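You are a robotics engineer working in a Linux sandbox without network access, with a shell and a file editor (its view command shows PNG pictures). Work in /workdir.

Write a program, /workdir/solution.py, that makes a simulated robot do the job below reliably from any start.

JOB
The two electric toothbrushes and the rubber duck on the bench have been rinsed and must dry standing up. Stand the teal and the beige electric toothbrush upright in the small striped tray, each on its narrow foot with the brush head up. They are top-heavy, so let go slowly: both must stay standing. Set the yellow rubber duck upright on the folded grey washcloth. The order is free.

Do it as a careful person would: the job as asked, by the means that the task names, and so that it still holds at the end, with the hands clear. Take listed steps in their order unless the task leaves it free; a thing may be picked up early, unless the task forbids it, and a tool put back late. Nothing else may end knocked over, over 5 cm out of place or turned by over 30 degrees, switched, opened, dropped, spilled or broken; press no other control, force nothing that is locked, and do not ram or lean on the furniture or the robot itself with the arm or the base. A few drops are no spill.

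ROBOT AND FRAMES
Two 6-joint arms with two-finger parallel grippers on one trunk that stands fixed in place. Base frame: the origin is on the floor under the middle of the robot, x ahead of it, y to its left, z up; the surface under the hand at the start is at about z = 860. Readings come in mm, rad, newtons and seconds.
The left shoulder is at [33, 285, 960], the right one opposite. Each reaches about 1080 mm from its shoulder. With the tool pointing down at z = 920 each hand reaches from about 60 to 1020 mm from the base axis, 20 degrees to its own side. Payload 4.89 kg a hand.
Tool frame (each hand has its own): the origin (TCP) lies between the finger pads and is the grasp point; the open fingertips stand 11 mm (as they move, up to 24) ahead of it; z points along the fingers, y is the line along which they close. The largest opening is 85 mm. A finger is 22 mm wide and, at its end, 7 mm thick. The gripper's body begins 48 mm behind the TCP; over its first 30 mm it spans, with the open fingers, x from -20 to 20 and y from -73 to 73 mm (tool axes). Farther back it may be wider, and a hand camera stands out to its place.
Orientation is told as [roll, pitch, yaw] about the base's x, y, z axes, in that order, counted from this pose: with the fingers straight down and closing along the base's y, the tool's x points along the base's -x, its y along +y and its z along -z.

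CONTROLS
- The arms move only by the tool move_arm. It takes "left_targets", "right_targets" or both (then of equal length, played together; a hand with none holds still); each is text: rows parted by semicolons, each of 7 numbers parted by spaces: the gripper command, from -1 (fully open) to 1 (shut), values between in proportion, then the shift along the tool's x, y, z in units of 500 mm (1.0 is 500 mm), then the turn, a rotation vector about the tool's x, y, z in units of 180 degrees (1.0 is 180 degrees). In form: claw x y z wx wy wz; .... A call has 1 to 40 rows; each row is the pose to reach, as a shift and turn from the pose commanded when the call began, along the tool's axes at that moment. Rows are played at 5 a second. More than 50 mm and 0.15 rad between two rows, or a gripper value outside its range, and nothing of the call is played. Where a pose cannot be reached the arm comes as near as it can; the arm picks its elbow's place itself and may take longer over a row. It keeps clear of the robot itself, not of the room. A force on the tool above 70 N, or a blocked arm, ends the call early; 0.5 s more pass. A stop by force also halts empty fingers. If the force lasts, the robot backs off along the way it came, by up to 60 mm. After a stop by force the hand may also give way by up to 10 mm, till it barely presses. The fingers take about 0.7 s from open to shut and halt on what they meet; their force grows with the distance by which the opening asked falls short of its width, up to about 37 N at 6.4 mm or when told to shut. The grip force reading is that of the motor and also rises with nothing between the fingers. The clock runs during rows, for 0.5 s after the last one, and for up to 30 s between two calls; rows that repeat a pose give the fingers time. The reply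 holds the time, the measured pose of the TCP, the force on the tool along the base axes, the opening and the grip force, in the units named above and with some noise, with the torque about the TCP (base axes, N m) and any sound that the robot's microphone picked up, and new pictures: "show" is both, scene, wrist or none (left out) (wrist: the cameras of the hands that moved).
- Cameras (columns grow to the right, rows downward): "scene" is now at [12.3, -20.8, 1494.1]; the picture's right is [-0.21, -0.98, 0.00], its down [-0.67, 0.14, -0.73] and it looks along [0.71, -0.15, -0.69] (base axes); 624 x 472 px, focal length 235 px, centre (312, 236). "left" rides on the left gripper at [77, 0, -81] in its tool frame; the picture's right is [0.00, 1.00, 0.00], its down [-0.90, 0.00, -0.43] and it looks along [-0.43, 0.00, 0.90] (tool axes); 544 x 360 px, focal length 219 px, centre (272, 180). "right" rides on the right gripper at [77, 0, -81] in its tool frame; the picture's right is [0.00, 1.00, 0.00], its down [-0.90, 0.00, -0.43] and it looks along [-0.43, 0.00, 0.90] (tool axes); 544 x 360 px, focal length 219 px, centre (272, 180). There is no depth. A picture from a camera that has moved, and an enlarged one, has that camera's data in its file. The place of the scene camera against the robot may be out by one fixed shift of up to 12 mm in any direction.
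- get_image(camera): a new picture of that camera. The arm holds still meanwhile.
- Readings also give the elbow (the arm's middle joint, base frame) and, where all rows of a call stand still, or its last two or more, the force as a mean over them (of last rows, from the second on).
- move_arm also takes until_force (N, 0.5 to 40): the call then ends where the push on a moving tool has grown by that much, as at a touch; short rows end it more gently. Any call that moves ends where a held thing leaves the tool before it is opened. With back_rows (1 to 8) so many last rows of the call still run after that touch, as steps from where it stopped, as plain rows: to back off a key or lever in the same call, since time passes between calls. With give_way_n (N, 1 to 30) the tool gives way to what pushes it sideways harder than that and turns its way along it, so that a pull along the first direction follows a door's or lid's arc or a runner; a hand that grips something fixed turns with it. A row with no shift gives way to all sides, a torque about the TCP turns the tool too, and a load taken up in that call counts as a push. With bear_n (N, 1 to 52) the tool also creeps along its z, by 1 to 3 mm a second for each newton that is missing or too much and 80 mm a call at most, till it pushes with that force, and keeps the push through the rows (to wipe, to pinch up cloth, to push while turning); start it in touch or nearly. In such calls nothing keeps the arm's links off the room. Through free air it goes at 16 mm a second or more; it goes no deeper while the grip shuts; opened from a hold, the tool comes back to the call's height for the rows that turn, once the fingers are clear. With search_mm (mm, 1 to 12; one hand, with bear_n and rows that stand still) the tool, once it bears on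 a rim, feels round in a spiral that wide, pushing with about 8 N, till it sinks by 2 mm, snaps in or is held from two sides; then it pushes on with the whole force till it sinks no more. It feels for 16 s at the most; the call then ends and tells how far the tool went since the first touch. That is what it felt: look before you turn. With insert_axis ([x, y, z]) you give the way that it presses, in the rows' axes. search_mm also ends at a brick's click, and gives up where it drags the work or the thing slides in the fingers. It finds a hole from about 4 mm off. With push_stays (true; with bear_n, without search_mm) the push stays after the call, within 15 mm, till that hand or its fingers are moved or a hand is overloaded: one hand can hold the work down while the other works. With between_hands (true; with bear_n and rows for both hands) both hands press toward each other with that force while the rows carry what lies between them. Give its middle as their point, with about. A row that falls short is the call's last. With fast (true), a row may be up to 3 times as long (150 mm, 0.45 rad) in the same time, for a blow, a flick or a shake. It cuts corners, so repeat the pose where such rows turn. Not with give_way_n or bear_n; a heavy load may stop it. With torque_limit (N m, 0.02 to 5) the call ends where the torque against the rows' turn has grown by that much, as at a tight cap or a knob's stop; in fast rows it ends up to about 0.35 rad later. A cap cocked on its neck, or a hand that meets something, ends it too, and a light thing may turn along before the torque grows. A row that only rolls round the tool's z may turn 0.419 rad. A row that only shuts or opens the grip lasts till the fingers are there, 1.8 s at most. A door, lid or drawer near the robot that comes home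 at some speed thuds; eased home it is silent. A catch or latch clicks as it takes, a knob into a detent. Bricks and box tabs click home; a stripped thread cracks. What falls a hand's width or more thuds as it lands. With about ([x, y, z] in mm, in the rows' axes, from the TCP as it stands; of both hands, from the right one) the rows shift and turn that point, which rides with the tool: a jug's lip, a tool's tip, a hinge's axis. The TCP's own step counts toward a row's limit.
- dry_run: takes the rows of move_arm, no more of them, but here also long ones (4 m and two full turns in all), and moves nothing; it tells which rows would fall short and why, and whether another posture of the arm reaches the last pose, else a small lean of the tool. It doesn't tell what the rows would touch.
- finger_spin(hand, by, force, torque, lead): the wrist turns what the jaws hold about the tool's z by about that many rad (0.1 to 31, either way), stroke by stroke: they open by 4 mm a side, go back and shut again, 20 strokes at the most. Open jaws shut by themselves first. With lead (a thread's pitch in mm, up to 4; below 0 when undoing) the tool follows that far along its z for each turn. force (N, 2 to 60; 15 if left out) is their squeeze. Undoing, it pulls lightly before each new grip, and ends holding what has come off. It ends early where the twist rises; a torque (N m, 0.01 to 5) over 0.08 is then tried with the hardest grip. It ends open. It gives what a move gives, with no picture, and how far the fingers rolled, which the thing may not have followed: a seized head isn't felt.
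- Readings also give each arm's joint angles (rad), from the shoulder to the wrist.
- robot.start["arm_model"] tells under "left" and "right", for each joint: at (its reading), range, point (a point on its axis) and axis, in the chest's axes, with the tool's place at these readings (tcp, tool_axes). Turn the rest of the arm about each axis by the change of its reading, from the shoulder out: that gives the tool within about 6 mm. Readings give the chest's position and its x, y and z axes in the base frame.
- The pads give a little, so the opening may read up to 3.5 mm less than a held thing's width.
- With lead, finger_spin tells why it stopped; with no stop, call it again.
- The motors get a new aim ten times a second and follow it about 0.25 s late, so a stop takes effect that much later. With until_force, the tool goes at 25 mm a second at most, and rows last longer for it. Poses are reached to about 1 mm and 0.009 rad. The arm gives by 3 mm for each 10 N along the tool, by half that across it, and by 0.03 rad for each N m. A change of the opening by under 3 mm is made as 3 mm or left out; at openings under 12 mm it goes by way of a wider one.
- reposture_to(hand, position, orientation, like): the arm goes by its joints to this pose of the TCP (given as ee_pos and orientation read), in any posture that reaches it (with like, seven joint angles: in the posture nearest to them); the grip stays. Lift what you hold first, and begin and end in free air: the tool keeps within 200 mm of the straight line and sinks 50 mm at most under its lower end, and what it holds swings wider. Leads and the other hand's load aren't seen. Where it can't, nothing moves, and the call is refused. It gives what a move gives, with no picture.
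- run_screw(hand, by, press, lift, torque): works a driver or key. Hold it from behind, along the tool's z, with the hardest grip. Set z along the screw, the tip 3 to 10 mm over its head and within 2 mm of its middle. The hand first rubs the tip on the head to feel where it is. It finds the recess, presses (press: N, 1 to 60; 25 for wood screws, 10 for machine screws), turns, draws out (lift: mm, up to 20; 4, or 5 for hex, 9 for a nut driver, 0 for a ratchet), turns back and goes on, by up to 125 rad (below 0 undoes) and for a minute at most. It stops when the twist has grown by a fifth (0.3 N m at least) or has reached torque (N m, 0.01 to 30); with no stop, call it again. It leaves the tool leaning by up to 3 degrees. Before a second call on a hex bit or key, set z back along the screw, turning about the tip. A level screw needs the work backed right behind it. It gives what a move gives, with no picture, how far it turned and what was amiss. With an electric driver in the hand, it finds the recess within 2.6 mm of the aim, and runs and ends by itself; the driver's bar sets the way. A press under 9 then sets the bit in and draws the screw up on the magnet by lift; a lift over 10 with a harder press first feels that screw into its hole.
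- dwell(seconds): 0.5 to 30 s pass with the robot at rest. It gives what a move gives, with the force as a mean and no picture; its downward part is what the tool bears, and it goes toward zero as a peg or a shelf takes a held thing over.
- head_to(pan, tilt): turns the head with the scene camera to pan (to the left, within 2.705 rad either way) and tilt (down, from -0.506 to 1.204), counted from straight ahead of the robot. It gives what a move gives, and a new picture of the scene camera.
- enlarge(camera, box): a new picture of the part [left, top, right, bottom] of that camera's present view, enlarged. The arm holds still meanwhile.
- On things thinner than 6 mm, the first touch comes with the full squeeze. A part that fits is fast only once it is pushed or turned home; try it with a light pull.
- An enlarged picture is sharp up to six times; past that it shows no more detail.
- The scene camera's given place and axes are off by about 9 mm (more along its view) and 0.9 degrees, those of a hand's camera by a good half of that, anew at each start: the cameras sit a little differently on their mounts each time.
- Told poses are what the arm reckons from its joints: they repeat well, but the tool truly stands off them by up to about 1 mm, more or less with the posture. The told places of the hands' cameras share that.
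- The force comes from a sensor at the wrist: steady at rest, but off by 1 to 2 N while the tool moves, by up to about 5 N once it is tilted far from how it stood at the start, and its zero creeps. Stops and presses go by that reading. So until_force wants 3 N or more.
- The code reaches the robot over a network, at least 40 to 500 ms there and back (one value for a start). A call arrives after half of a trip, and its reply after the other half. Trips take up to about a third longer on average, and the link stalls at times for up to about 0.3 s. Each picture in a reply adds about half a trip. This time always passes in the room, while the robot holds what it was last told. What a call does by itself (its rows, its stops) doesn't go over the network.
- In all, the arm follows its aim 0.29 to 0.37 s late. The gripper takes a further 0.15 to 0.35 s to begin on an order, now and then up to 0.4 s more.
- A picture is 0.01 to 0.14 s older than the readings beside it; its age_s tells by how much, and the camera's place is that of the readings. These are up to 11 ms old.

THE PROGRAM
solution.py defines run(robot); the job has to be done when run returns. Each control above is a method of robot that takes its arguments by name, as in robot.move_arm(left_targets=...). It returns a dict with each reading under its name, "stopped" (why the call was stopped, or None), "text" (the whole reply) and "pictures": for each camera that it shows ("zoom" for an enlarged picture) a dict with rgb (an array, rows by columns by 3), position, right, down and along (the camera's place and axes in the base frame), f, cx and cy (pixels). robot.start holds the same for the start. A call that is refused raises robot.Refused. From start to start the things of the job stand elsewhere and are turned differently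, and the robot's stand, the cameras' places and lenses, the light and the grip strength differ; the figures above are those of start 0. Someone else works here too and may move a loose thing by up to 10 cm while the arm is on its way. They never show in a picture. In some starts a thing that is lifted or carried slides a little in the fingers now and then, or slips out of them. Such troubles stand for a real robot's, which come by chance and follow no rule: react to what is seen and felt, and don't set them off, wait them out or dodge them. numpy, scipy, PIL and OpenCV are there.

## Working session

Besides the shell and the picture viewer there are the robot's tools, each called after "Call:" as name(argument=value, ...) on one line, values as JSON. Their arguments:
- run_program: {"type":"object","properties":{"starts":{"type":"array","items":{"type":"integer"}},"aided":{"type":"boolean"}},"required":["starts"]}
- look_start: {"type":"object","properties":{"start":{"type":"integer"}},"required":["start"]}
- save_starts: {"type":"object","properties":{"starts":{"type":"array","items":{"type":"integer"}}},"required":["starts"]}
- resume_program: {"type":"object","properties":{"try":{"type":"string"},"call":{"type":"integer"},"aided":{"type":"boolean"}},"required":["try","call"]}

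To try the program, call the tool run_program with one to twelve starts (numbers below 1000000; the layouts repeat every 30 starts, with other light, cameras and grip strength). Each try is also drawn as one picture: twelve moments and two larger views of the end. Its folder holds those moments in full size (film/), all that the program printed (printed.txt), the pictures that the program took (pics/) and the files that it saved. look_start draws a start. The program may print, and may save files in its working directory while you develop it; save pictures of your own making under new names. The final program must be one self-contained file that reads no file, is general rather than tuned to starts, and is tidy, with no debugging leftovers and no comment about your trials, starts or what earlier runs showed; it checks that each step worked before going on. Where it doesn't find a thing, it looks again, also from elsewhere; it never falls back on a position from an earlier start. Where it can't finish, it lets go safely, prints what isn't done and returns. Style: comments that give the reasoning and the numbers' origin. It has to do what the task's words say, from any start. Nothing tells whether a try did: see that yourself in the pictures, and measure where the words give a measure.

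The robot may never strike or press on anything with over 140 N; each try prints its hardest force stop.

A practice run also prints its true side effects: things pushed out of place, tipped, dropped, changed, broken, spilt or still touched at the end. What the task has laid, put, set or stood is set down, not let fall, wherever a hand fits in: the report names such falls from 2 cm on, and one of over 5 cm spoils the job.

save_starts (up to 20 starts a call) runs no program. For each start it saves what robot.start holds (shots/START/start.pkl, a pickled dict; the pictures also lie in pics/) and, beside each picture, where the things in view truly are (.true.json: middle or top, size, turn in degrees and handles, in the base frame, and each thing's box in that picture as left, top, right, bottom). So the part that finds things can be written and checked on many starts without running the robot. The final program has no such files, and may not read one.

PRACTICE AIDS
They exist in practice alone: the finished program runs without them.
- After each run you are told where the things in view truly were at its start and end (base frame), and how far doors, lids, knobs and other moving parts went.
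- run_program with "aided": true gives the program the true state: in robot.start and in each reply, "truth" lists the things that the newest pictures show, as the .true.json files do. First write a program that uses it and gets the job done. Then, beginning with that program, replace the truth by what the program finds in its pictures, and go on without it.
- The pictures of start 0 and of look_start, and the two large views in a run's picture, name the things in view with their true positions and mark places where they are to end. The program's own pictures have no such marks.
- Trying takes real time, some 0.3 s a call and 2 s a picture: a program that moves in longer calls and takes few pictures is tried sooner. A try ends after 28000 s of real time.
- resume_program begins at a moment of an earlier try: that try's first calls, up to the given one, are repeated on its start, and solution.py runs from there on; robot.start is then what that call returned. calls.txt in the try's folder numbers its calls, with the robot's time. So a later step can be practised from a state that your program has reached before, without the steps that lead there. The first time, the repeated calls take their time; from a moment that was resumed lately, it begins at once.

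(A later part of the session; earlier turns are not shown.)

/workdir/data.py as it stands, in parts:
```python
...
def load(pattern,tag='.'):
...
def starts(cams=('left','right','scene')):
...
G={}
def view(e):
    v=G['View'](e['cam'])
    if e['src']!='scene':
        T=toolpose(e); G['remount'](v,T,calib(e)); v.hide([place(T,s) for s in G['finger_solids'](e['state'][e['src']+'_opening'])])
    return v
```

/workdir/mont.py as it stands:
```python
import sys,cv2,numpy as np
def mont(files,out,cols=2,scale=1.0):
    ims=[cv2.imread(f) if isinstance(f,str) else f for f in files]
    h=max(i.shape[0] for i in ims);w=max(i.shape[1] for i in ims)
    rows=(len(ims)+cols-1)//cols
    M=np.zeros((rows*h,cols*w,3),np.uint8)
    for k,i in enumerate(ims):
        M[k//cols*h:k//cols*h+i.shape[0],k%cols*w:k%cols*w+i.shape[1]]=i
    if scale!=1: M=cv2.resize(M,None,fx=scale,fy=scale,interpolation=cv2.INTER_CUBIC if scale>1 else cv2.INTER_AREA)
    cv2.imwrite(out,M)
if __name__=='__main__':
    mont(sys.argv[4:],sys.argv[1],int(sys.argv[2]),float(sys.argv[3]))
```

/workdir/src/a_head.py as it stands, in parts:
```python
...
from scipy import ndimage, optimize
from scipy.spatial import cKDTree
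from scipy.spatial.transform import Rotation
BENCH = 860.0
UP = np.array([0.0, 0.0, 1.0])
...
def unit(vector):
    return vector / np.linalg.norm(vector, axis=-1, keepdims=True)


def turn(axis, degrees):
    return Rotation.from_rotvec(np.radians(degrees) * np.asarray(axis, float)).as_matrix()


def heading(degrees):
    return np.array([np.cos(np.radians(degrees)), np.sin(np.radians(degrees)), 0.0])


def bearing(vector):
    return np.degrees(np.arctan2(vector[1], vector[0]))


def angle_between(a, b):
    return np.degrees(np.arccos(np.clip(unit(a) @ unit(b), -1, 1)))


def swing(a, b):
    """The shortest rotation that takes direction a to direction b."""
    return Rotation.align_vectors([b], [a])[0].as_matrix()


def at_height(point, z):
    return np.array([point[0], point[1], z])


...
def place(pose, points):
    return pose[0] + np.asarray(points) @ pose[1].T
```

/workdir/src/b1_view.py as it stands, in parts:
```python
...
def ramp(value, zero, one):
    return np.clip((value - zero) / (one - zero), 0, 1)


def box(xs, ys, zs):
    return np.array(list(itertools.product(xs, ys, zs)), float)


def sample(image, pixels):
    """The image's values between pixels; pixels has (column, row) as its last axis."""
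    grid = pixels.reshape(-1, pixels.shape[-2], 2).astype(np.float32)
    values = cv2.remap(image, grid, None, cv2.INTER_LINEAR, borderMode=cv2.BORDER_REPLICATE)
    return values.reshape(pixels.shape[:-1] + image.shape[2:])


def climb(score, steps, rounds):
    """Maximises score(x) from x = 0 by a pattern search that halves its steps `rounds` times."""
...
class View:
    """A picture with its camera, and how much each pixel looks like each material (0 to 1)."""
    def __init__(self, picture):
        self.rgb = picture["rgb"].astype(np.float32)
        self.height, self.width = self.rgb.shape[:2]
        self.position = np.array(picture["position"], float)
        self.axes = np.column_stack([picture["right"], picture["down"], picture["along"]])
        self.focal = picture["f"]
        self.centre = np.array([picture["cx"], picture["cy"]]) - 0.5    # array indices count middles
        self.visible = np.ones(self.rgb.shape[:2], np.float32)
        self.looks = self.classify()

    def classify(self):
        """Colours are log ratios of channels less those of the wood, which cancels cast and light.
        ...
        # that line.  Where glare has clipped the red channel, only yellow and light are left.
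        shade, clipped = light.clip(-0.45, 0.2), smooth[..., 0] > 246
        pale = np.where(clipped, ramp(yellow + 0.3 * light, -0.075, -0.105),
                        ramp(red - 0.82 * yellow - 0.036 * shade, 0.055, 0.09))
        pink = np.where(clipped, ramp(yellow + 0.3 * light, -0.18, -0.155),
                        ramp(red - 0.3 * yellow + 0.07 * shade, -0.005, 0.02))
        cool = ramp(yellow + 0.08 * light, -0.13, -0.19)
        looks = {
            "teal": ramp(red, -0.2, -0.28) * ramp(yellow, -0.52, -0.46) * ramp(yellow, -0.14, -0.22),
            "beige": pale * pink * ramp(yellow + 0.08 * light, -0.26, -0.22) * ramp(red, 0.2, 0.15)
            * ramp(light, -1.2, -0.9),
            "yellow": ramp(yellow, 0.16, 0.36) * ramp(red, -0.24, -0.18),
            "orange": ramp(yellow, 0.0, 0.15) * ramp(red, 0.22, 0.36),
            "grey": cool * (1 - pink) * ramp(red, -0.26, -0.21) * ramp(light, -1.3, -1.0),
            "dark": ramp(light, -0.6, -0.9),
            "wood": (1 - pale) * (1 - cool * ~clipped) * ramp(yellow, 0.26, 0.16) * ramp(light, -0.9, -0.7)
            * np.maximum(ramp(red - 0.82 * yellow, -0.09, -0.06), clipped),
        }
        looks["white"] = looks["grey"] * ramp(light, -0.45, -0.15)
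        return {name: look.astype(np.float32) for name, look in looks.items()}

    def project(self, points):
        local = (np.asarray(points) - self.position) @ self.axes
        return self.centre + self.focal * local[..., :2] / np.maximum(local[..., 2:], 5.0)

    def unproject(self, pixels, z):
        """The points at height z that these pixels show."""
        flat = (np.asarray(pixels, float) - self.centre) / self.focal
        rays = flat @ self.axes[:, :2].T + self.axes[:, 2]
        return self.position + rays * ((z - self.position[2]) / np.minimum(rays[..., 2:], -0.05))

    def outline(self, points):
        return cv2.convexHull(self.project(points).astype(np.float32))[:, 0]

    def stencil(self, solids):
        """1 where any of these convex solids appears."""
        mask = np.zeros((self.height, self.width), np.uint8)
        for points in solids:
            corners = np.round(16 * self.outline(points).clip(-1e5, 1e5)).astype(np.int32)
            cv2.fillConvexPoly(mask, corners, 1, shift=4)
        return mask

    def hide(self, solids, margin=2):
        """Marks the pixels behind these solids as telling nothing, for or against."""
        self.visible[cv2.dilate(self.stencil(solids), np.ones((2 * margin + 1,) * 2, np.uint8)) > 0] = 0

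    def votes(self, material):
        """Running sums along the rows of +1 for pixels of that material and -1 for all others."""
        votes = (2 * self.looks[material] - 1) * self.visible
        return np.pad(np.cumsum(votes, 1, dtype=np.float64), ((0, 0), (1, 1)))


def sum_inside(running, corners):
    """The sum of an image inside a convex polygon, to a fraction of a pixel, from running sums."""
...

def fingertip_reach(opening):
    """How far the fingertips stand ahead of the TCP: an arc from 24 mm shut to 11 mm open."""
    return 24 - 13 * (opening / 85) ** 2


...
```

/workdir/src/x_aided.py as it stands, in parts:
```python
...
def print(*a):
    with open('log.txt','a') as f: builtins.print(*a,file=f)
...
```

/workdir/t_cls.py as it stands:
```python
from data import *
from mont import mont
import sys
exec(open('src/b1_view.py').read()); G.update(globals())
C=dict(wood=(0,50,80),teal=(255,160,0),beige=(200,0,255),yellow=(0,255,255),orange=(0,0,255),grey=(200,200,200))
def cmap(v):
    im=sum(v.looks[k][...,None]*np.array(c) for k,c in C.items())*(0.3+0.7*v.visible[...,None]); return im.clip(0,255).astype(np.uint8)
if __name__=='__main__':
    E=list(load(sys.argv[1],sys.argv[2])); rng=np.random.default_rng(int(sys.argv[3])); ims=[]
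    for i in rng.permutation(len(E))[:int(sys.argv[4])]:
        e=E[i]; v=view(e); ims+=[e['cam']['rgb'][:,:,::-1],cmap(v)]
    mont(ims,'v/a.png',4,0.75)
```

View /workdir/v/a.png

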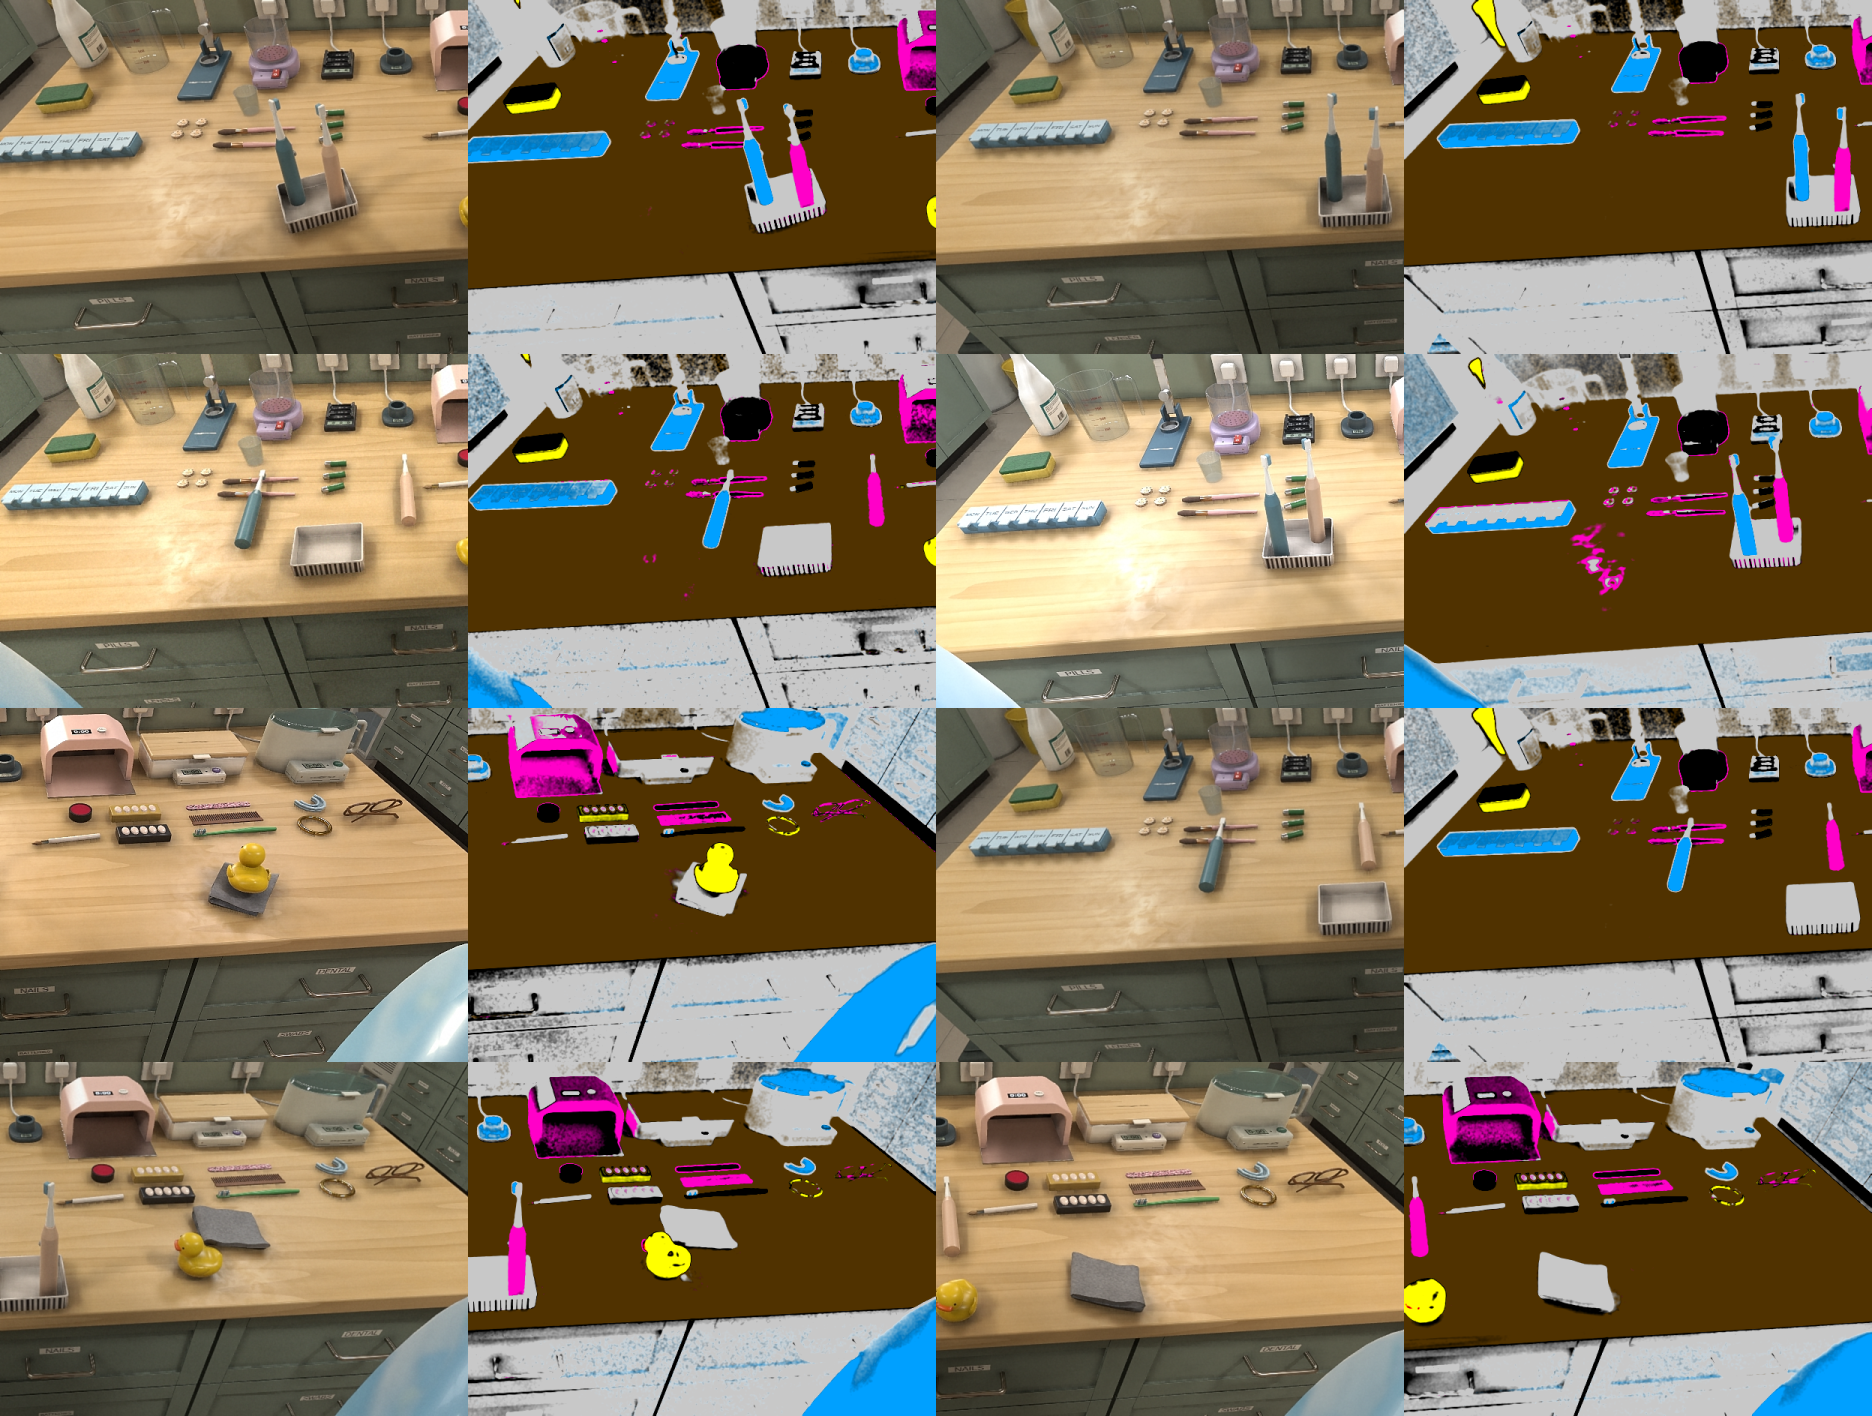

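```bash
cd /workdir; python3 t_cls.py 'runs/00[67]*' 'hover|_low|stage|_over$|overzoom|_back' 1 10
```

```text
(no output)
```

View /workdir/v/a.png

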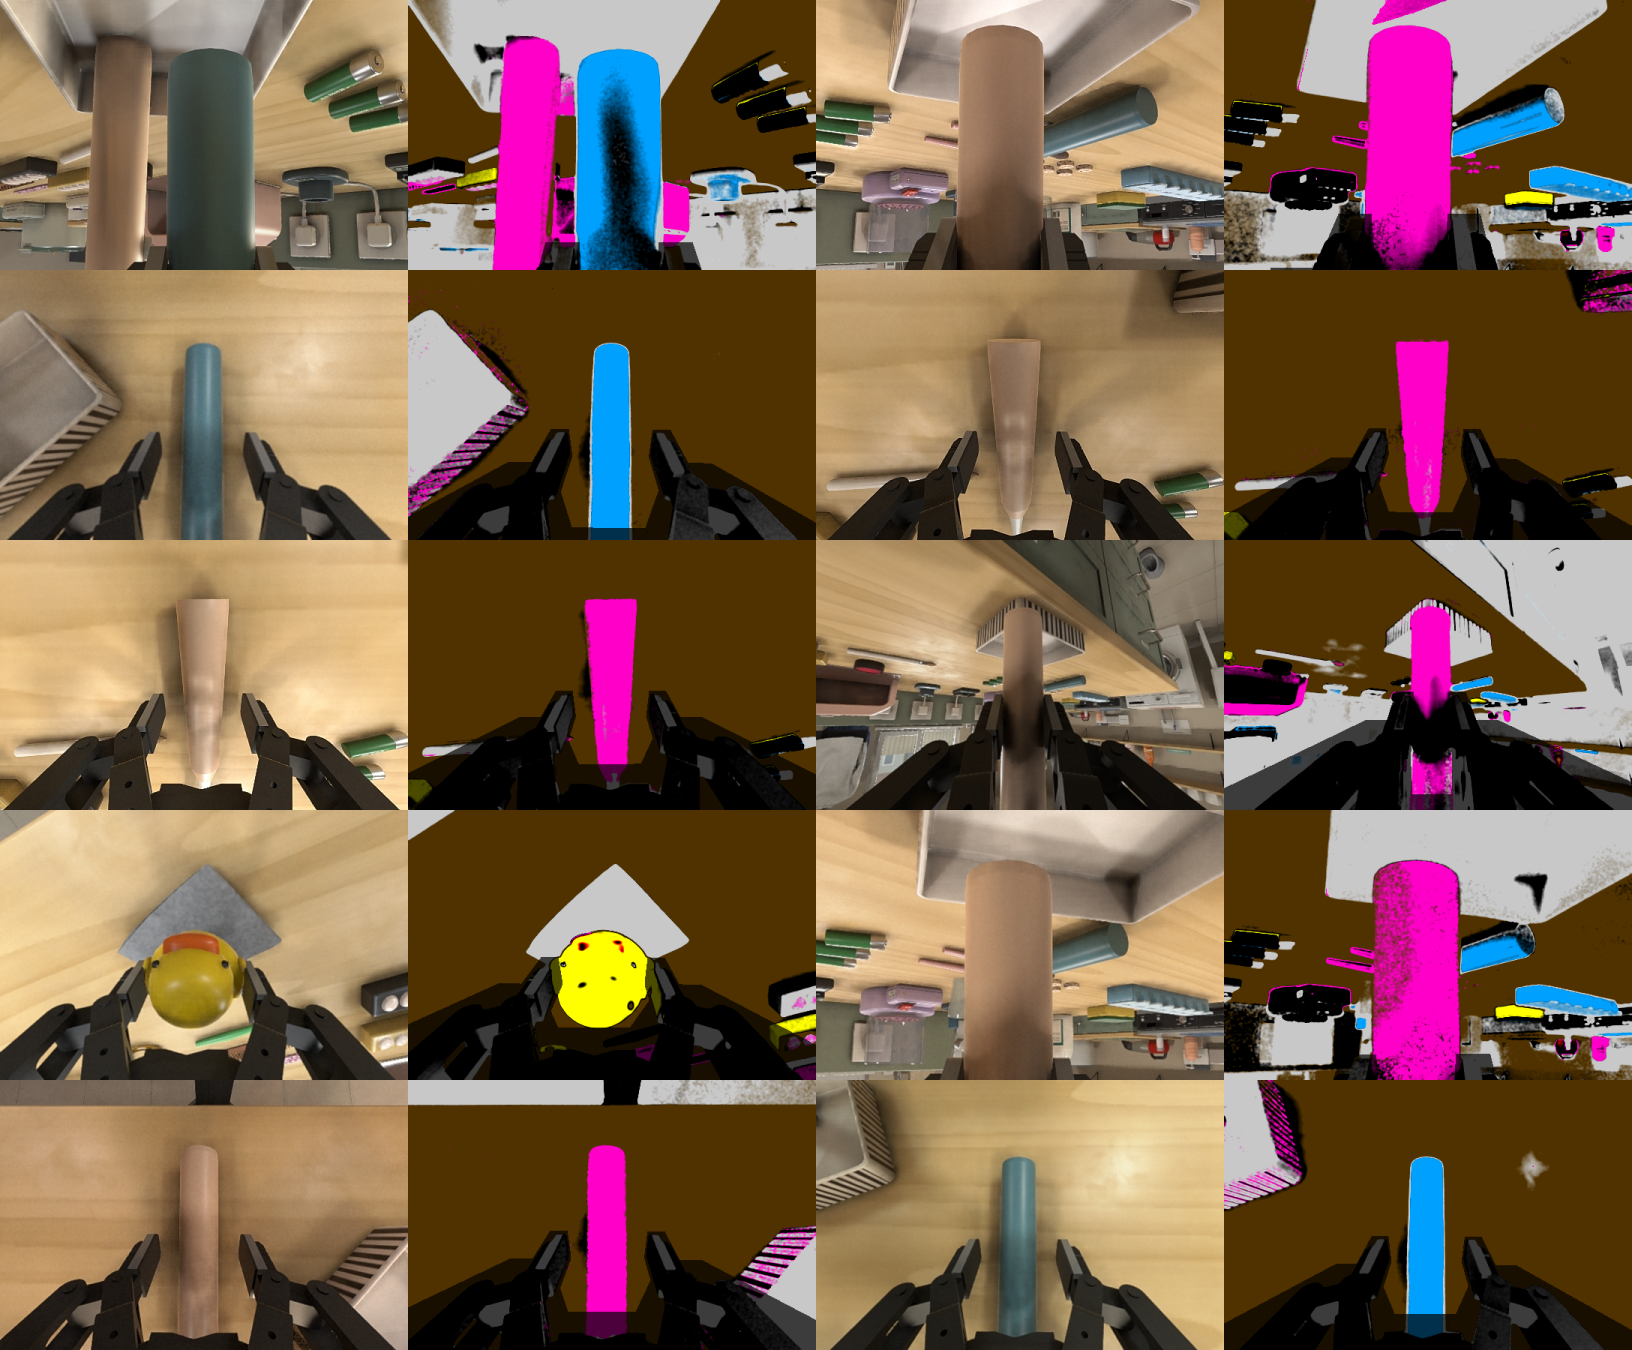

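```bash
cd /workdir; sed -i 's/ramp(yellow, -0.14, -0.22),/ramp(yellow, -0.03, -0.1),/' src/b1_view.py
cat > t_duck.py <<'EOF'
from data import *
from mont import mont
exec(open('src/b1_view.py').read()); G.update(globals())
def loft(*rings,corners=24):
    circle=np.array([heading(a) for a in np.arange(corners)*360/corners])
    return np.concatenate([circle*[a,b,0]+[x,0,z] for z,x,a,b in rings])
def ball(c,r): return loft(*[(c[2]+r*np.sin(t),c[0],r*np.cos(t),r*np.cos(t)) for t in np.radians([-75,-45,-15,15,45,75])],corners=16)
E=[e for e in itertools.chain(load('runs/00[67]*','duck_hover|duck_low|duck_done|beige_hover|beige_low|beige_back|teal_over$|beige_stage'),starts(('right',))) if 'duck' in e['T'] and e['T']['duck'][2]<4]
D=[]
for e in E:
    v=view(e); c,yaw,_=e['T']['duck']; P=(c-37.5*UP,turn(UP,yaw)); 
    if v.stencil([place(P,box((-20,20),(-20,20),(20,50)))]).sum()==0: continue
    v.looks['yellow']=cv2.morphologyEx(v.looks['yellow'],cv2.MORPH_CLOSE,np.ones((5,5)))
    dist=np.linalg.norm(v.position-c); D.append((v,v.votes('yellow'),P,(dist/v.focal)**1.5,e))
print(len(D))
def sc(run,A,B):
    area,I=cv2.intersectConvexConvex(A,B)
    return sum_inside(run,A)+sum_inside(run,B)-(sum_inside(run,cv2.convexHull(I)[:,0]) if area>1 else 0)
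p0=np.array([-2,25,18, -2,38,27, -3,41,33, -6,37,27, -30,10,12,46, 16,53,22, 43,50,12.])
def model(p):
    body=loft((0,*p[0:3]),(10,*p[3:6]),(23,*p[6:9]),(35,*p[9:12]),(p[15],*p[12:15]))
    head=np.concatenate([ball((p[16],0,p[17]),p[18]),box((p[19],),(-p[21],p[21]),(p[20],))])
    return body,head
def total(x):
    b,h=model(p0+x); return sum(w*sc(r,v.outline(place(P,b)),v.outline(place(P,h))) for v,r,P,w,e in D)
print(total(0*p0))
x,s=climb(total,np.full(len(p0),2.),3); print((p0+x).round(1),s)
b,h=model(p0+x); ims=[]
for v,r,P,w,e in [D[i] for i in np.random.default_rng(0).permutation(len(D))[:24]]:
    im=cv2.resize(e['cam']['rgb'][:,:,::-1],None,fx=3,fy=3,interpolation=cv2.INTER_CUBIC)
    for q in(b,h): cv2.polylines(im,[np.round(v.outline(place(P,q))*3+1).astype(np.int32)],True,(255,0,0),1)
    c=v.project(P[0]+38*UP)*3; r=int(np.ptp(v.outline(place(P,np.concatenate([b,h]))),axis=0).max()*3*1.3)
    ims.append(cv2.resize(cv2.getRectSubPix(im,(r,r),tuple(c.astype(float))),(220,220),interpolation=cv2.INTER_AREA))
mont(ims,'v/a.png',8,1)
EOF
time python3 t_duck.py
```

```text
91
412443.55185268255
[ -2.    0.    6.   -3.   33.   33.   -6.   39.   36.5   1.5  13.   36.
 -31.5   8.   17.5  37.   17.   53.5  22.5  42.5  51.   10. ] 450890.7178861529
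real	0m18.592s
user	0m17.709s
sys	0m1.036s
```

View /workdir/v/a.png

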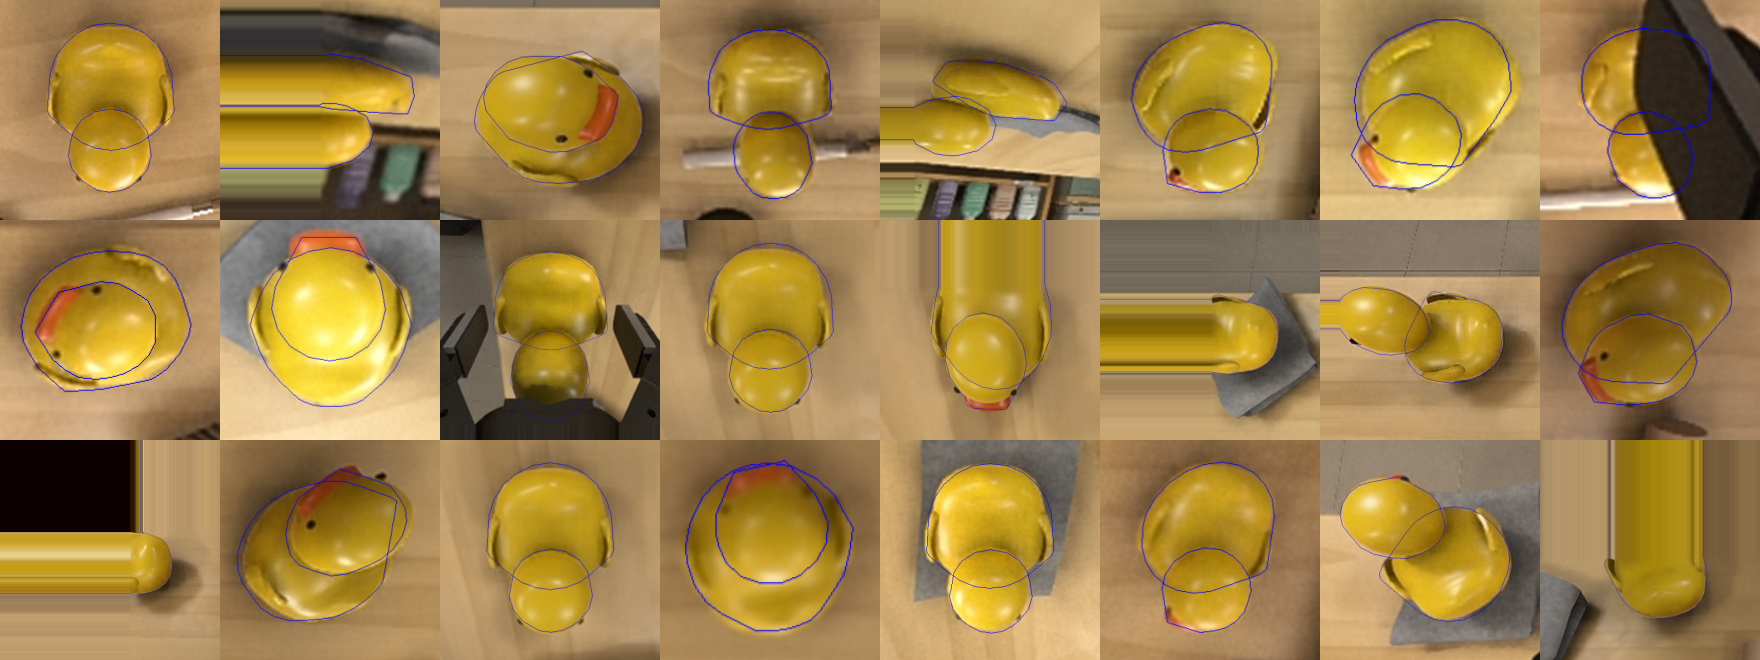

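```bash
cd /workdir; python3 - <<'EOF'
s=open('src/b1_view.py').read()
s=s.replace('''        self.visible = np.ones(self.rgb.shape[:2], np.float32)
        self.looks = self.classify()
''','''        self.visible = np.pad(np.ones((self.height - 2, self.width - 2), np.float32), 1)
        self.looks = self.classify()
        self.running_votes = {}
''')
s=s.replace('''        looks["white"] = looks["grey"] * ramp(light, -0.45, -0.15)
''','''        looks["white"] = looks["grey"] * ramp(light, -0.45, -0.15)
        looks["yellow"] = ndimage.grey_closing(looks["yellow"], 5)      # fills eyes and highlights
        # Floor and cabinets are grey too, so beyond the outline of the wood grey tells nothing.
        self.bench = np.zeros(light.shape, np.uint8)
        wood_pixels = cv2.findNonZero(ndimage.binary_opening(looks["wood"] > 0.8, np.ones((7, 7))).astype(np.uint8))
        if wood_pixels is not None:
            cv2.fillConvexPoly(self.bench, cv2.convexHull(wood_pixels), 1)
        looks["grey"] = np.where(self.bench, looks["grey"], np.minimum(looks["grey"], 0.4))
''')
s=s.replace('''np.uint8)) > 0] = 0
''','''np.uint8)) > 0] = 0
        self.running_votes = {}
''')
a=s.index('    def votes(self'); b=s.index('def fingertip_reach')
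s=s[:a]+'''    def votes(self, material, corners):
        """Inside a convex polygon: the pixels of that material less all others, to a fraction of a pixel."""
        if material not in self.running_votes:
            votes = (2 * self.looks[material] - 1) * self.visible
            self.running_votes[material] = np.pad(np.cumsum(votes, 1, dtype=float), ((0, 0), (1, 1)))
        running = self.running_votes[material]
        top, bottom = corners[:, 1].min(), corners[:, 1].max()
        rows = np.arange(max(0, round(top)), min(self.height - 1, round(bottom)) + 1)
        if len(rows) == 0 or top == bottom:
            return 0.0
        first = corners[:, 1].argmin()
        ring = np.concatenate([corners[first:], corners[:first + 1]])
        last = ring[:, 1].argmax()
        sums = []
        for side in (ring[:last + 1], ring[:last - 1:-1]):
            columns = (np.interp(rows, side[:, 1], side[:, 0]) + 0.5).clip(0, self.width)
            whole = columns.astype(int)
            sums.append(running[rows, whole] + (columns - whole) * (running[rows, whole + 1] - running[rows, whole]))
        share = np.minimum(rows + 0.5, bottom) - np.maximum(rows - 0.5, top)
        return float(share @ (sums[0] - sums[1]))


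'''+s[b:]
open('src/b1_view.py','w').write(s)
EOF
cat > src/b2_things.py <<'EOF'
# ---------------------------------------------------------------------------------------------
# The things, and how they are found in a picture
# ---------------------------------------------------------------------------------------------

TRAY_FLOOR, TRAY_RIM, CLOTH_TOP = BENCH + 4, BENCH + 30, BENCH + 21
# The part of the bench's plane that either hand can reach, in cells of 6 mm.
CELL = 6.0
CELLS = np.stack(np.meshgrid(np.arange(300, 1020, CELL), np.arange(-850, 850, CELL), BENCH, indexing="ij"), -1)[:, :, 0]


def loft(*rings, corners=24):
    """The points of level ellipses, each given as (z, half length, half width, x of its middle)."""
    circle = np.array([heading(angle) for angle in np.arange(corners) * 360 / corners])
    return np.concatenate([circle * [a, b, 0] + [x, 0, z] for z, a, b, x in rings])


def filling(solid):
    """Points 4 mm apart that fill a convex solid."""
    low, high = solid.min(0), solid.max(0)
    grid = box(*(np.linspace(a, b, int((b - a) / 4) + 2) for a, b in zip(low, high)))
    faces = ConvexHull(solid).equations
    return np.concatenate([solid, grid[(grid @ faces[:, :3].T + faces[:, 3]).max(1) < 0.5]])


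def border(view, points, spacing):
    """Points round a convex solid's outline, about `spacing` mm apart, and its outward normals in the picture."""
    corners = points[cv2.convexHull(view.project(points).astype(np.float32), returnPoints=False)[:, 0]]
    ring = np.concatenate([corners, corners[:1]])
    run = np.append(0, np.cumsum(np.linalg.norm(np.diff(ring, axis=0), axis=1)))
    stops = np.arange(spacing / 2, run[-1], spacing)
    sides = np.diff(view.project(ring), axis=0)[np.searchsorted(run, stops) - 1]
    return np.column_stack([np.interp(stops, run, c) for c in ring.T]), unit(sides[:, ::-1] * [1, -1] + 1e-9)


class Thing:
    """A thing of the job: its shape as convex solids in its own frame, and where it was last seen."""

    material = None         # the colour of `solids`
    solids = ()
    mark = None             # (colour, solid) of a small part that tells which way round the thing is
    yaws = ()               # the turns from which the search sets out

    def __init__(self, name, bulk):
        self.name, self.bulk, self.pose = name, bulk, None
        self.middle = (self.solids[0].min(0) + self.solids[0].max(0)) / 2
        self.points = np.concatenate([filling(solid) for solid in bulk])

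    @property
    def centre(self):
        return place(self.pose, self.middle)

    def stances(self):
        """The ways it can rest, as (height of its middle, rotation)."""
        return [(BENCH + self.middle[2], turn(UP, yaw)) for yaw in self.yaws]

    def nudged(self, pose, shift, twist):
        """The pose shifted, and turned about the thing's middle by a rotation vector in degrees."""
        rotation = cv2.Rodrigues(np.radians(twist))[0] @ pose[1]
        return place(pose, self.middle) + shift - rotation @ self.middle, rotation

    def agreement(self, view, pose):
        """The pixels of the right colour inside the thing's outline less those of a wrong one."""
        outlines = [view.outline(place(pose, solid)) for solid in self.solids]
        total = sum(view.votes(self.material, outline) for outline in outlines)
        for pair in itertools.combinations(outlines, 2):
            area, overlap = cv2.intersectConvexConvex(*pair)
            if area > 1:
                total -= view.votes(self.material, cv2.convexHull(overlap)[:, 0])
        if self.mark:
            total += 2 * view.votes(self.mark[0], view.outline(place(pose, self.mark[1])))
        return total

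    def settle(self, view, pose, rounds=5):
        """Slides and turns the thing on its support till it agrees best with the picture."""
        def guess(x):
            return self.nudged(pose, at_height(x, 0), x[2] * UP)
        return guess(climb(lambda x: self.agreement(view, guess(x)), (8, 8, 10), rounds)[0])

    def grade(self, view, pose):
        """The share of the outline that has the thing's colour just inside and not just outside."""
        contrasts, count = [], 0
        for solid in self.solids:
            points, normals = border(view, place(pose, solid), 5)
            reach = np.maximum(2.5, 4 * view.focal / np.linalg.norm(points - view.position, axis=1))     # 4 mm
            probes = view.project(points) + np.array([-1, 1])[:, None, None] * reach[:, None] * normals
            others = view.stencil([place(pose, other) for other in self.solids if other is not solid])
            free = sample(others, probes)[1] == 0
            inside, outside = sample(view.looks[self.material], probes) > 0.5
            contrasts.extend((inside & ~outside)[free & (sample(view.visible, probes).min(0) > 0.5)])
            count += free.sum()
        return sum(contrasts) / max(len(contrasts), 0.35 * count)       # a third at least has to show

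    def follow(self, view):
        """Finds the thing again at about its last pose.  Tells whether it is there."""
        pose = self.settle(view, self.pose)
        found = self.grade(view, pose) > 0.6
        if found:
            self.pose = pose
        return found

    def search(self, view):
        """The best (grade, pose) among all patches of the thing's colour within reach."""
        cells = CELLS + 20 * UP
        patches = ndimage.gaussian_filter(
            sample(view.looks[self.material] * view.visible * view.bench, view.project(cells)), 24 / CELL)
        peaks = (patches == ndimage.maximum_filter(patches, 7)) & (patches > 0.2)
        best = (0.0, None)
        for seed in view.project(cells[peaks][np.argsort(-patches[peaks])[:8]]):
            poses = [(view.unproject(seed, z) - rotation @ self.middle, rotation) for z, rotation in self.stances()]
            for keep, rounds in ((5, 2), (1, 5)):
                poses.sort(key=lambda pose: -self.agreement(view, pose))
                poses = [self.settle(view, pose, rounds) for pose in poses[:keep]]
            best = max(best, (self.grade(view, poses[0]), poses[0]), key=lambda found: found[0])
        return best


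class Brush(Thing):
    """Its origin is the middle of the foot, and z runs toward the head."""

    solids = (loft((0, 14.5, 14.5, 0), (129, 13.3, 13.3, 0), (150, 8, 8, 0), corners=48),)
    mark = ("white", loft((152, 6, 6, 0), (200, 3, 3, 0), corners=8))

    def __init__(self, colour):
        neck_and_head = loft((150, 7, 7, 0), (222, 10, 10, 0), corners=8)
        super().__init__(f"{colour} toothbrush", (self.solids[0], neck_and_head))
        self.material = colour

    @property
    def axis(self):
        return self.pose[1][:, 2]

    def stances(self):
        """Lying, with the axis 14 to 17 mm up as it rests on its side or on its key; or standing."""
        lying = [(BENCH + 16, swing(UP, heading(yaw))) for yaw in range(0, 360, 20)]
        return lying + [(TRAY_FLOOR + self.middle[2], np.eye(3))]


class Duck(Thing):
    """Its origin is under its middle, and x runs toward the beak."""

    material = "yellow"
    solids = (loft((1, 12, 12, -3), (10, 33, 32, -3), (23, 39, 35.5, -6), (35, 15, 34, 1), (37, 8, 17, -31)),
              loft((32, 6, 6, 17), (38, 16, 16, 17), (50, 24, 22.5, 18.5), (59, 22, 22, 17), (69, 16, 16, 17),
                   (75, 6, 6, 17), corners=16))
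    mark = ("orange", box((36, 42), (-11, 11), (47, 52)))
    yaws = range(0, 360, 30)

    def __init__(self):
        super().__init__("rubber duck", self.solids)


class Cloth(Thing):
    material = "grey"
    solids = (box((-54, 54), (-54, 54), (0, 16)),)      # its wavy edges lie a little inside its 114 x 112 x 21
    yaws = range(0, 90, 30)

    def __init__(self):
        super().__init__("washcloth", (box((-57, 57), (-57, 57), (0, 21)),))


class Tray(Thing):
    """Its x runs along the longer sides.  Only its mouth is fitted, as the outer walls are not plain."""

    material = "grey"
    solids = (box((-64, 64), (-51, 51), (30,)),)
    yaws = range(0, 180, 30)

    def __init__(self):
        walls = [box((-64, 64), (48 * side, 51 * side), (0, 30)) for side in (-1, 1)]
        walls += [box((61 * side, 64 * side), (-51, 51), (0, 30)) for side in (-1, 1)]
        super().__init__("striped tray", (*walls, box((-64, 64), (-51, 51), (0, 4))))

    def stripes(self, view, pose):
        """How much the brightness ripples along the outer walls that face the camera."""
        ripples = [0.0]
        corners = place(pose, [(64, 51, 14), (-64, 51, 14), (-64, -51, 14), (64, -51, 14), (64, 51, 14)])
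        for a, b in zip(corners, corners[1:]):
            pixels = view.project(np.linspace(a, b, 100)[8:-8])[None]
            seen = ndimage.minimum_filter1d(sample(view.visible, pixels)[0], 9) > 0.5
            if np.cross(b - a, UP) @ (view.position - a) > 0 and seen.sum() > 20:
                light = sample(view.light, pixels)[0]
                ripples.append(np.median(np.abs(light - ndimage.uniform_filter1d(light, 9))[seen]))
        return max(ripples)

EOF
sed -i 's/from scipy.spatial import cKDTree/from scipy.spatial import ConvexHull, cKDTree/' src/a_head.py
cat > t_find.py <<'EOF'
from data import *
from mont import mont
import sys,time
exec(open('src/b1_view.py').read()); exec(open('src/b2_things.py').read()); G.update(globals())
np.set_printoptions(precision=1,suppress=True,linewidth=200)
TH=dict(duck=Duck(),teal=Brush('teal'),beige=Brush('beige'),tray=Tray(),cloth=Cloth())
def tpose(k,t):
    if k in('teal','beige'): return t[0]-75*t[1],swing(UP,t[1])
    return t[0]-dict(duck=37.5,tray=15,cloth=10.5)[k]*UP,turn(UP,t[1])
def err(k,p,t):
    T=tpose(k,t); d=place(p,TH[k].middle)-place(T,TH[k].middle)
    if k in('teal','beige'): return d,angle_between(p[1][:,2],T[1][:,2])
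    m=dict(duck=360,tray=180,cloth=90)[k]; return d,(bearing(p[1][:,0])-t[1]+m/2)%m-m/2
def draw(v,found,im=None):
    im=v.rgb[:,:,::-1].astype(np.uint8).copy() if im is None else im
    for k,p in found.items():
        for s in list(TH[k].solids)+([TH[k].mark[1]] if TH[k].mark else []): cv2.polylines(im,[np.round(v.outline(place(p,s))*8).astype(np.int32)],True,(255,0,0),1,cv2.LINE_AA,3)
    return im
def inview(v,k,t): return sample(v.visible,v.project(place(tpose(k,t),TH[k].points[::9]))[None]).mean()
if __name__=='__main__':
    R={}; t0=time.time(); n=0
    for e in load(sys.argv[1],sys.argv[2]):
        if e['src']!='scene': continue
        v=view(e); n+=1; iv={k:inview(v,k,e['T'][k]) if k in e['T'] else 0 for k in TH}
        for k,th in TH.items():
            g,p=th.search(v)
            d,a=err(k,p,e['T'][k]) if p and k in e['T'] else (np.ones(3)*99,99)
            ok=np.linalg.norm(d)<45
            R.setdefault(k,[]).append((iv[k],ok,g,abs(a),th.stripes(v,p) if k=='tray' and p else 0))
            if iv[k]>.95 and (not ok or abs(a)>20) and k!='tray': print(e['file'],k,round(g,2),d,round(a))
            if ok and g>.3: v.hide([place(p,s) for s in th.bulk])
    print((time.time()-t0)/n)
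    np.set_printoptions(precision=2)
    for k,r in R.items():
        r=np.array(r); good=r[(r[:,0]>.95)&(r[:,1]>0)]; bad=r[r[:,1]==0]
        print(k,len(good),'grades',np.sort(good[:,2])[:5],'ang',np.sort(good[:,3])[-5:],'false',np.sort(bad[:,2])[-5:])
        if k=='tray': print(np.sort(good[:,4])[:8],np.sort(bad[:,4])[-8:])
EOF
python3 t_find.py 'runs/00[67]*' 'survey|final|lost'
```

```text
runs/006_start1/pics/006_zoom.png cloth 0.39 [277.9 -19.2   0.5] 14
runs/006_start1/pics/028_zoom.png beige 0.92 [  95.3 -465.9   -1. ] 90
runs/006_start1/pics/028_zoom.png cloth 0.4 [278.  -18.7   0.5] 14
runs/006_start1/pics/081_zoom.png cloth 0.4 [277.9 -18.8   0.5] 14
runs/006_start1/pics/111_zoom.png teal 0.93 [ 59.8  22.8 -63. ] 90
runs/006_start1/pics/112_zoom.png cloth 0.43 [ 497.  -220.8    0.5] 37
runs/006_start6/pics/079_zoom.png beige 0.84 [ 282.6 -462.9  -63. ] 90
runs/006_start6/pics/079_zoom.png cloth 0.72 [-113.4  427.6    0.5] 5
runs/006_start6/pics/100_zoom.png beige 0.85 [ 282.7 -462.4  -63. ] 90
runs/006_start6/pics/100_zoom.png cloth 0.72 [-114.3  427.7    0.5] 4
runs/006_start6/pics/102_zoom.png cloth 0.67 [-117.3  387.2    0.5] 4
runs/007_start10/pics/118_zoom.png beige 0.73 [ 97.7  25.1 -63. ] 90
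runs/007_start16/pics/006_zoom.png beige 0.93 [ 107.3 -476.5   -1. ] 89
runs/007_start16/pics/025_zoom.png beige 0.92 [ 107.3 -476.5   -1. ] 89
runs/007_start16/pics/096_zoom.png teal 0.88 [109.7  10.8 -63. ] 90
runs/007_start16/pics/097_zoom.png duck 0.81 [ 41.5 -40.1 -21.5] 1
runs/007_start21/pics/019_zoom.png beige 0.95 [ 104.3 -469.5   -1. ] 92
runs/007_start21/pics/109_zoom.png teal 0.84 [153.1  30.  -63. ] 90
runs/007_start21/pics/110_zoom.png duck 0.74 [ 35.5 -28.2 -21.5] 2
runs/007_start25/pics/096_zoom.png teal 0.85 [120.8  46.4 -63. ] 90
runs/007_start3/pics/006_zoom.png cloth 0.46 [ 469.1 -194.5    0.5] 22
runs/007_start3/pics/078_zoom.png teal 0.88 [ 86.3  10.  -63. ] 90
runs/007_start3/pics/079_zoom.png duck 0.97 [ 30.1 -31.1 -21.5] -5
runs/007_start3/pics/079_zoom.png cloth 0.47 [ 469.1 -194.6    0.5] 22
runs/007_start6/pics/115_zoom.png beige 0.88 [ 83.3  -8.6 -63. ] 90
runs/007_start6/pics/116_zoom.png beige 0.84 [ 283.  -460.7  -63. ] 90
runs/007_start8/pics/005_zoom.png beige 0.65 [ 39.4 -24.5  -1. ] 2
runs/007_start8/pics/097_zoom.png teal 0.85 [136.   16.5 -63. ] 90
runs/007_start8/pics/098_zoom.png duck 0.7 [ 48.6 -31.5 -21.5] 6
0.3430413352815728
duck 39 grades [0.82 0.85 0.86 0.88 0.89] ang [5.12 5.12 5.75 6.5  8.88] false [0.2  0.7  0.74 0.81 0.97]
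teal 32 grades [0.85 0.91 0.92 0.92 0.92] ang [2.1  2.1  2.36 2.36 2.36] false [0.85 0.85 0.88 0.88 0.93]
beige 47 grades [0.79 0.8  0.8  0.8  0.81] ang [2.1  2.1  2.1  3.67 3.67] false [0.93 0.95 0.96 0.96 0.97]
tray 0 grades [] ang [] false [0.86 0.87 0.87 0.87 0.87]
[] [0.33 0.34 0.35 0.35 0.35 0.37 0.38 0.45]
cloth 29 grades [0.42 0.43 0.45 0.45 0.45] ang [4.25 4.25 4.25 4.25 4.25] false [0.72 0.72 0.72 0.78 0.78]
```

```bash
cd /workdir; cat > t1.py <<'EOF'
from t_find import *
from t_cls import cmap
ims=[]
for f in ['006_start1/pics/006','007_start3/pics/006','007_start3/pics/078','007_start8/pics/005']:
    e=[e for e in load('runs/'+f.split('/')[0]) if f in e['file']][0]
    v=View(e['cam']); F={}
    for k in TH:
        if k in e['T'] and inview(v,k,e['T'][k])>.9:
            p=TH[k].settle(v,tpose(k,e['T'][k])); F[k]=p; print(f,k,err(k,p,e['T'][k]),round(TH[k].grade(v,p),2),round(TH[k].agreement(v,p)),round(TH[k].agreement(v,TH[k].search(v)[1])))
    ims+=[draw(v,F)[80:340],draw(v,F,cmap(v))[80:340]]
print([t['name'] for t in e['truth']])
mont(ims,'v/a.png',2,1.3)
EOF
python3 t1.py
```

```text
006_start1/pics/006 duck (array([3., 1., 0.]), np.float64(-2.5)) 0.98 2629 2630
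006_start1/pics/006 beige (array([10.,  3.,  0.]), np.float64(0.0)) 1.0 1551 1478
006_start1/pics/006 cloth (array([10.5, -3.5,  0. ]), np.float64(12.5)) 0.4 4337 -801
007_start3/pics/006 duck (array([  8., -16.,   0.]), np.float64(1.25)) 1.0 2386 2385
007_start3/pics/006 beige (array([  7.5, -12. ,   0. ]), np.float64(0.6246192631151273)) 0.93 1661 1613
007_start3/pics/006 cloth (array([ 18., -21.,   0.]), np.float64(10.0)) 0.43 4745 1860
007_start3/pics/078 teal (array([ 0.5, -8. ,  0. ]), np.float64(0.0)) 0.64 1486 1411
007_start3/pics/078 beige (array([ 3., -9.,  0.]), np.float64(0.0)) 0.83 1809 1812
007_start8/pics/005 duck (array([ 25., -23.,   0.]), np.float64(3.125)) 0.89 1805 1802
007_start8/pics/005 teal (array([ 26. , -20.5,   0. ]), np.float64(0.0)) 0.95 1169 1164
007_start8/pics/005 beige (array([ 34.5, -24.5,   0. ]), np.float64(0.0)) 0.72 817 773
['electric toothbrush', 'trinket tray', 'electric toothbrush', 'rubber duck', 'folded washcloth']
```

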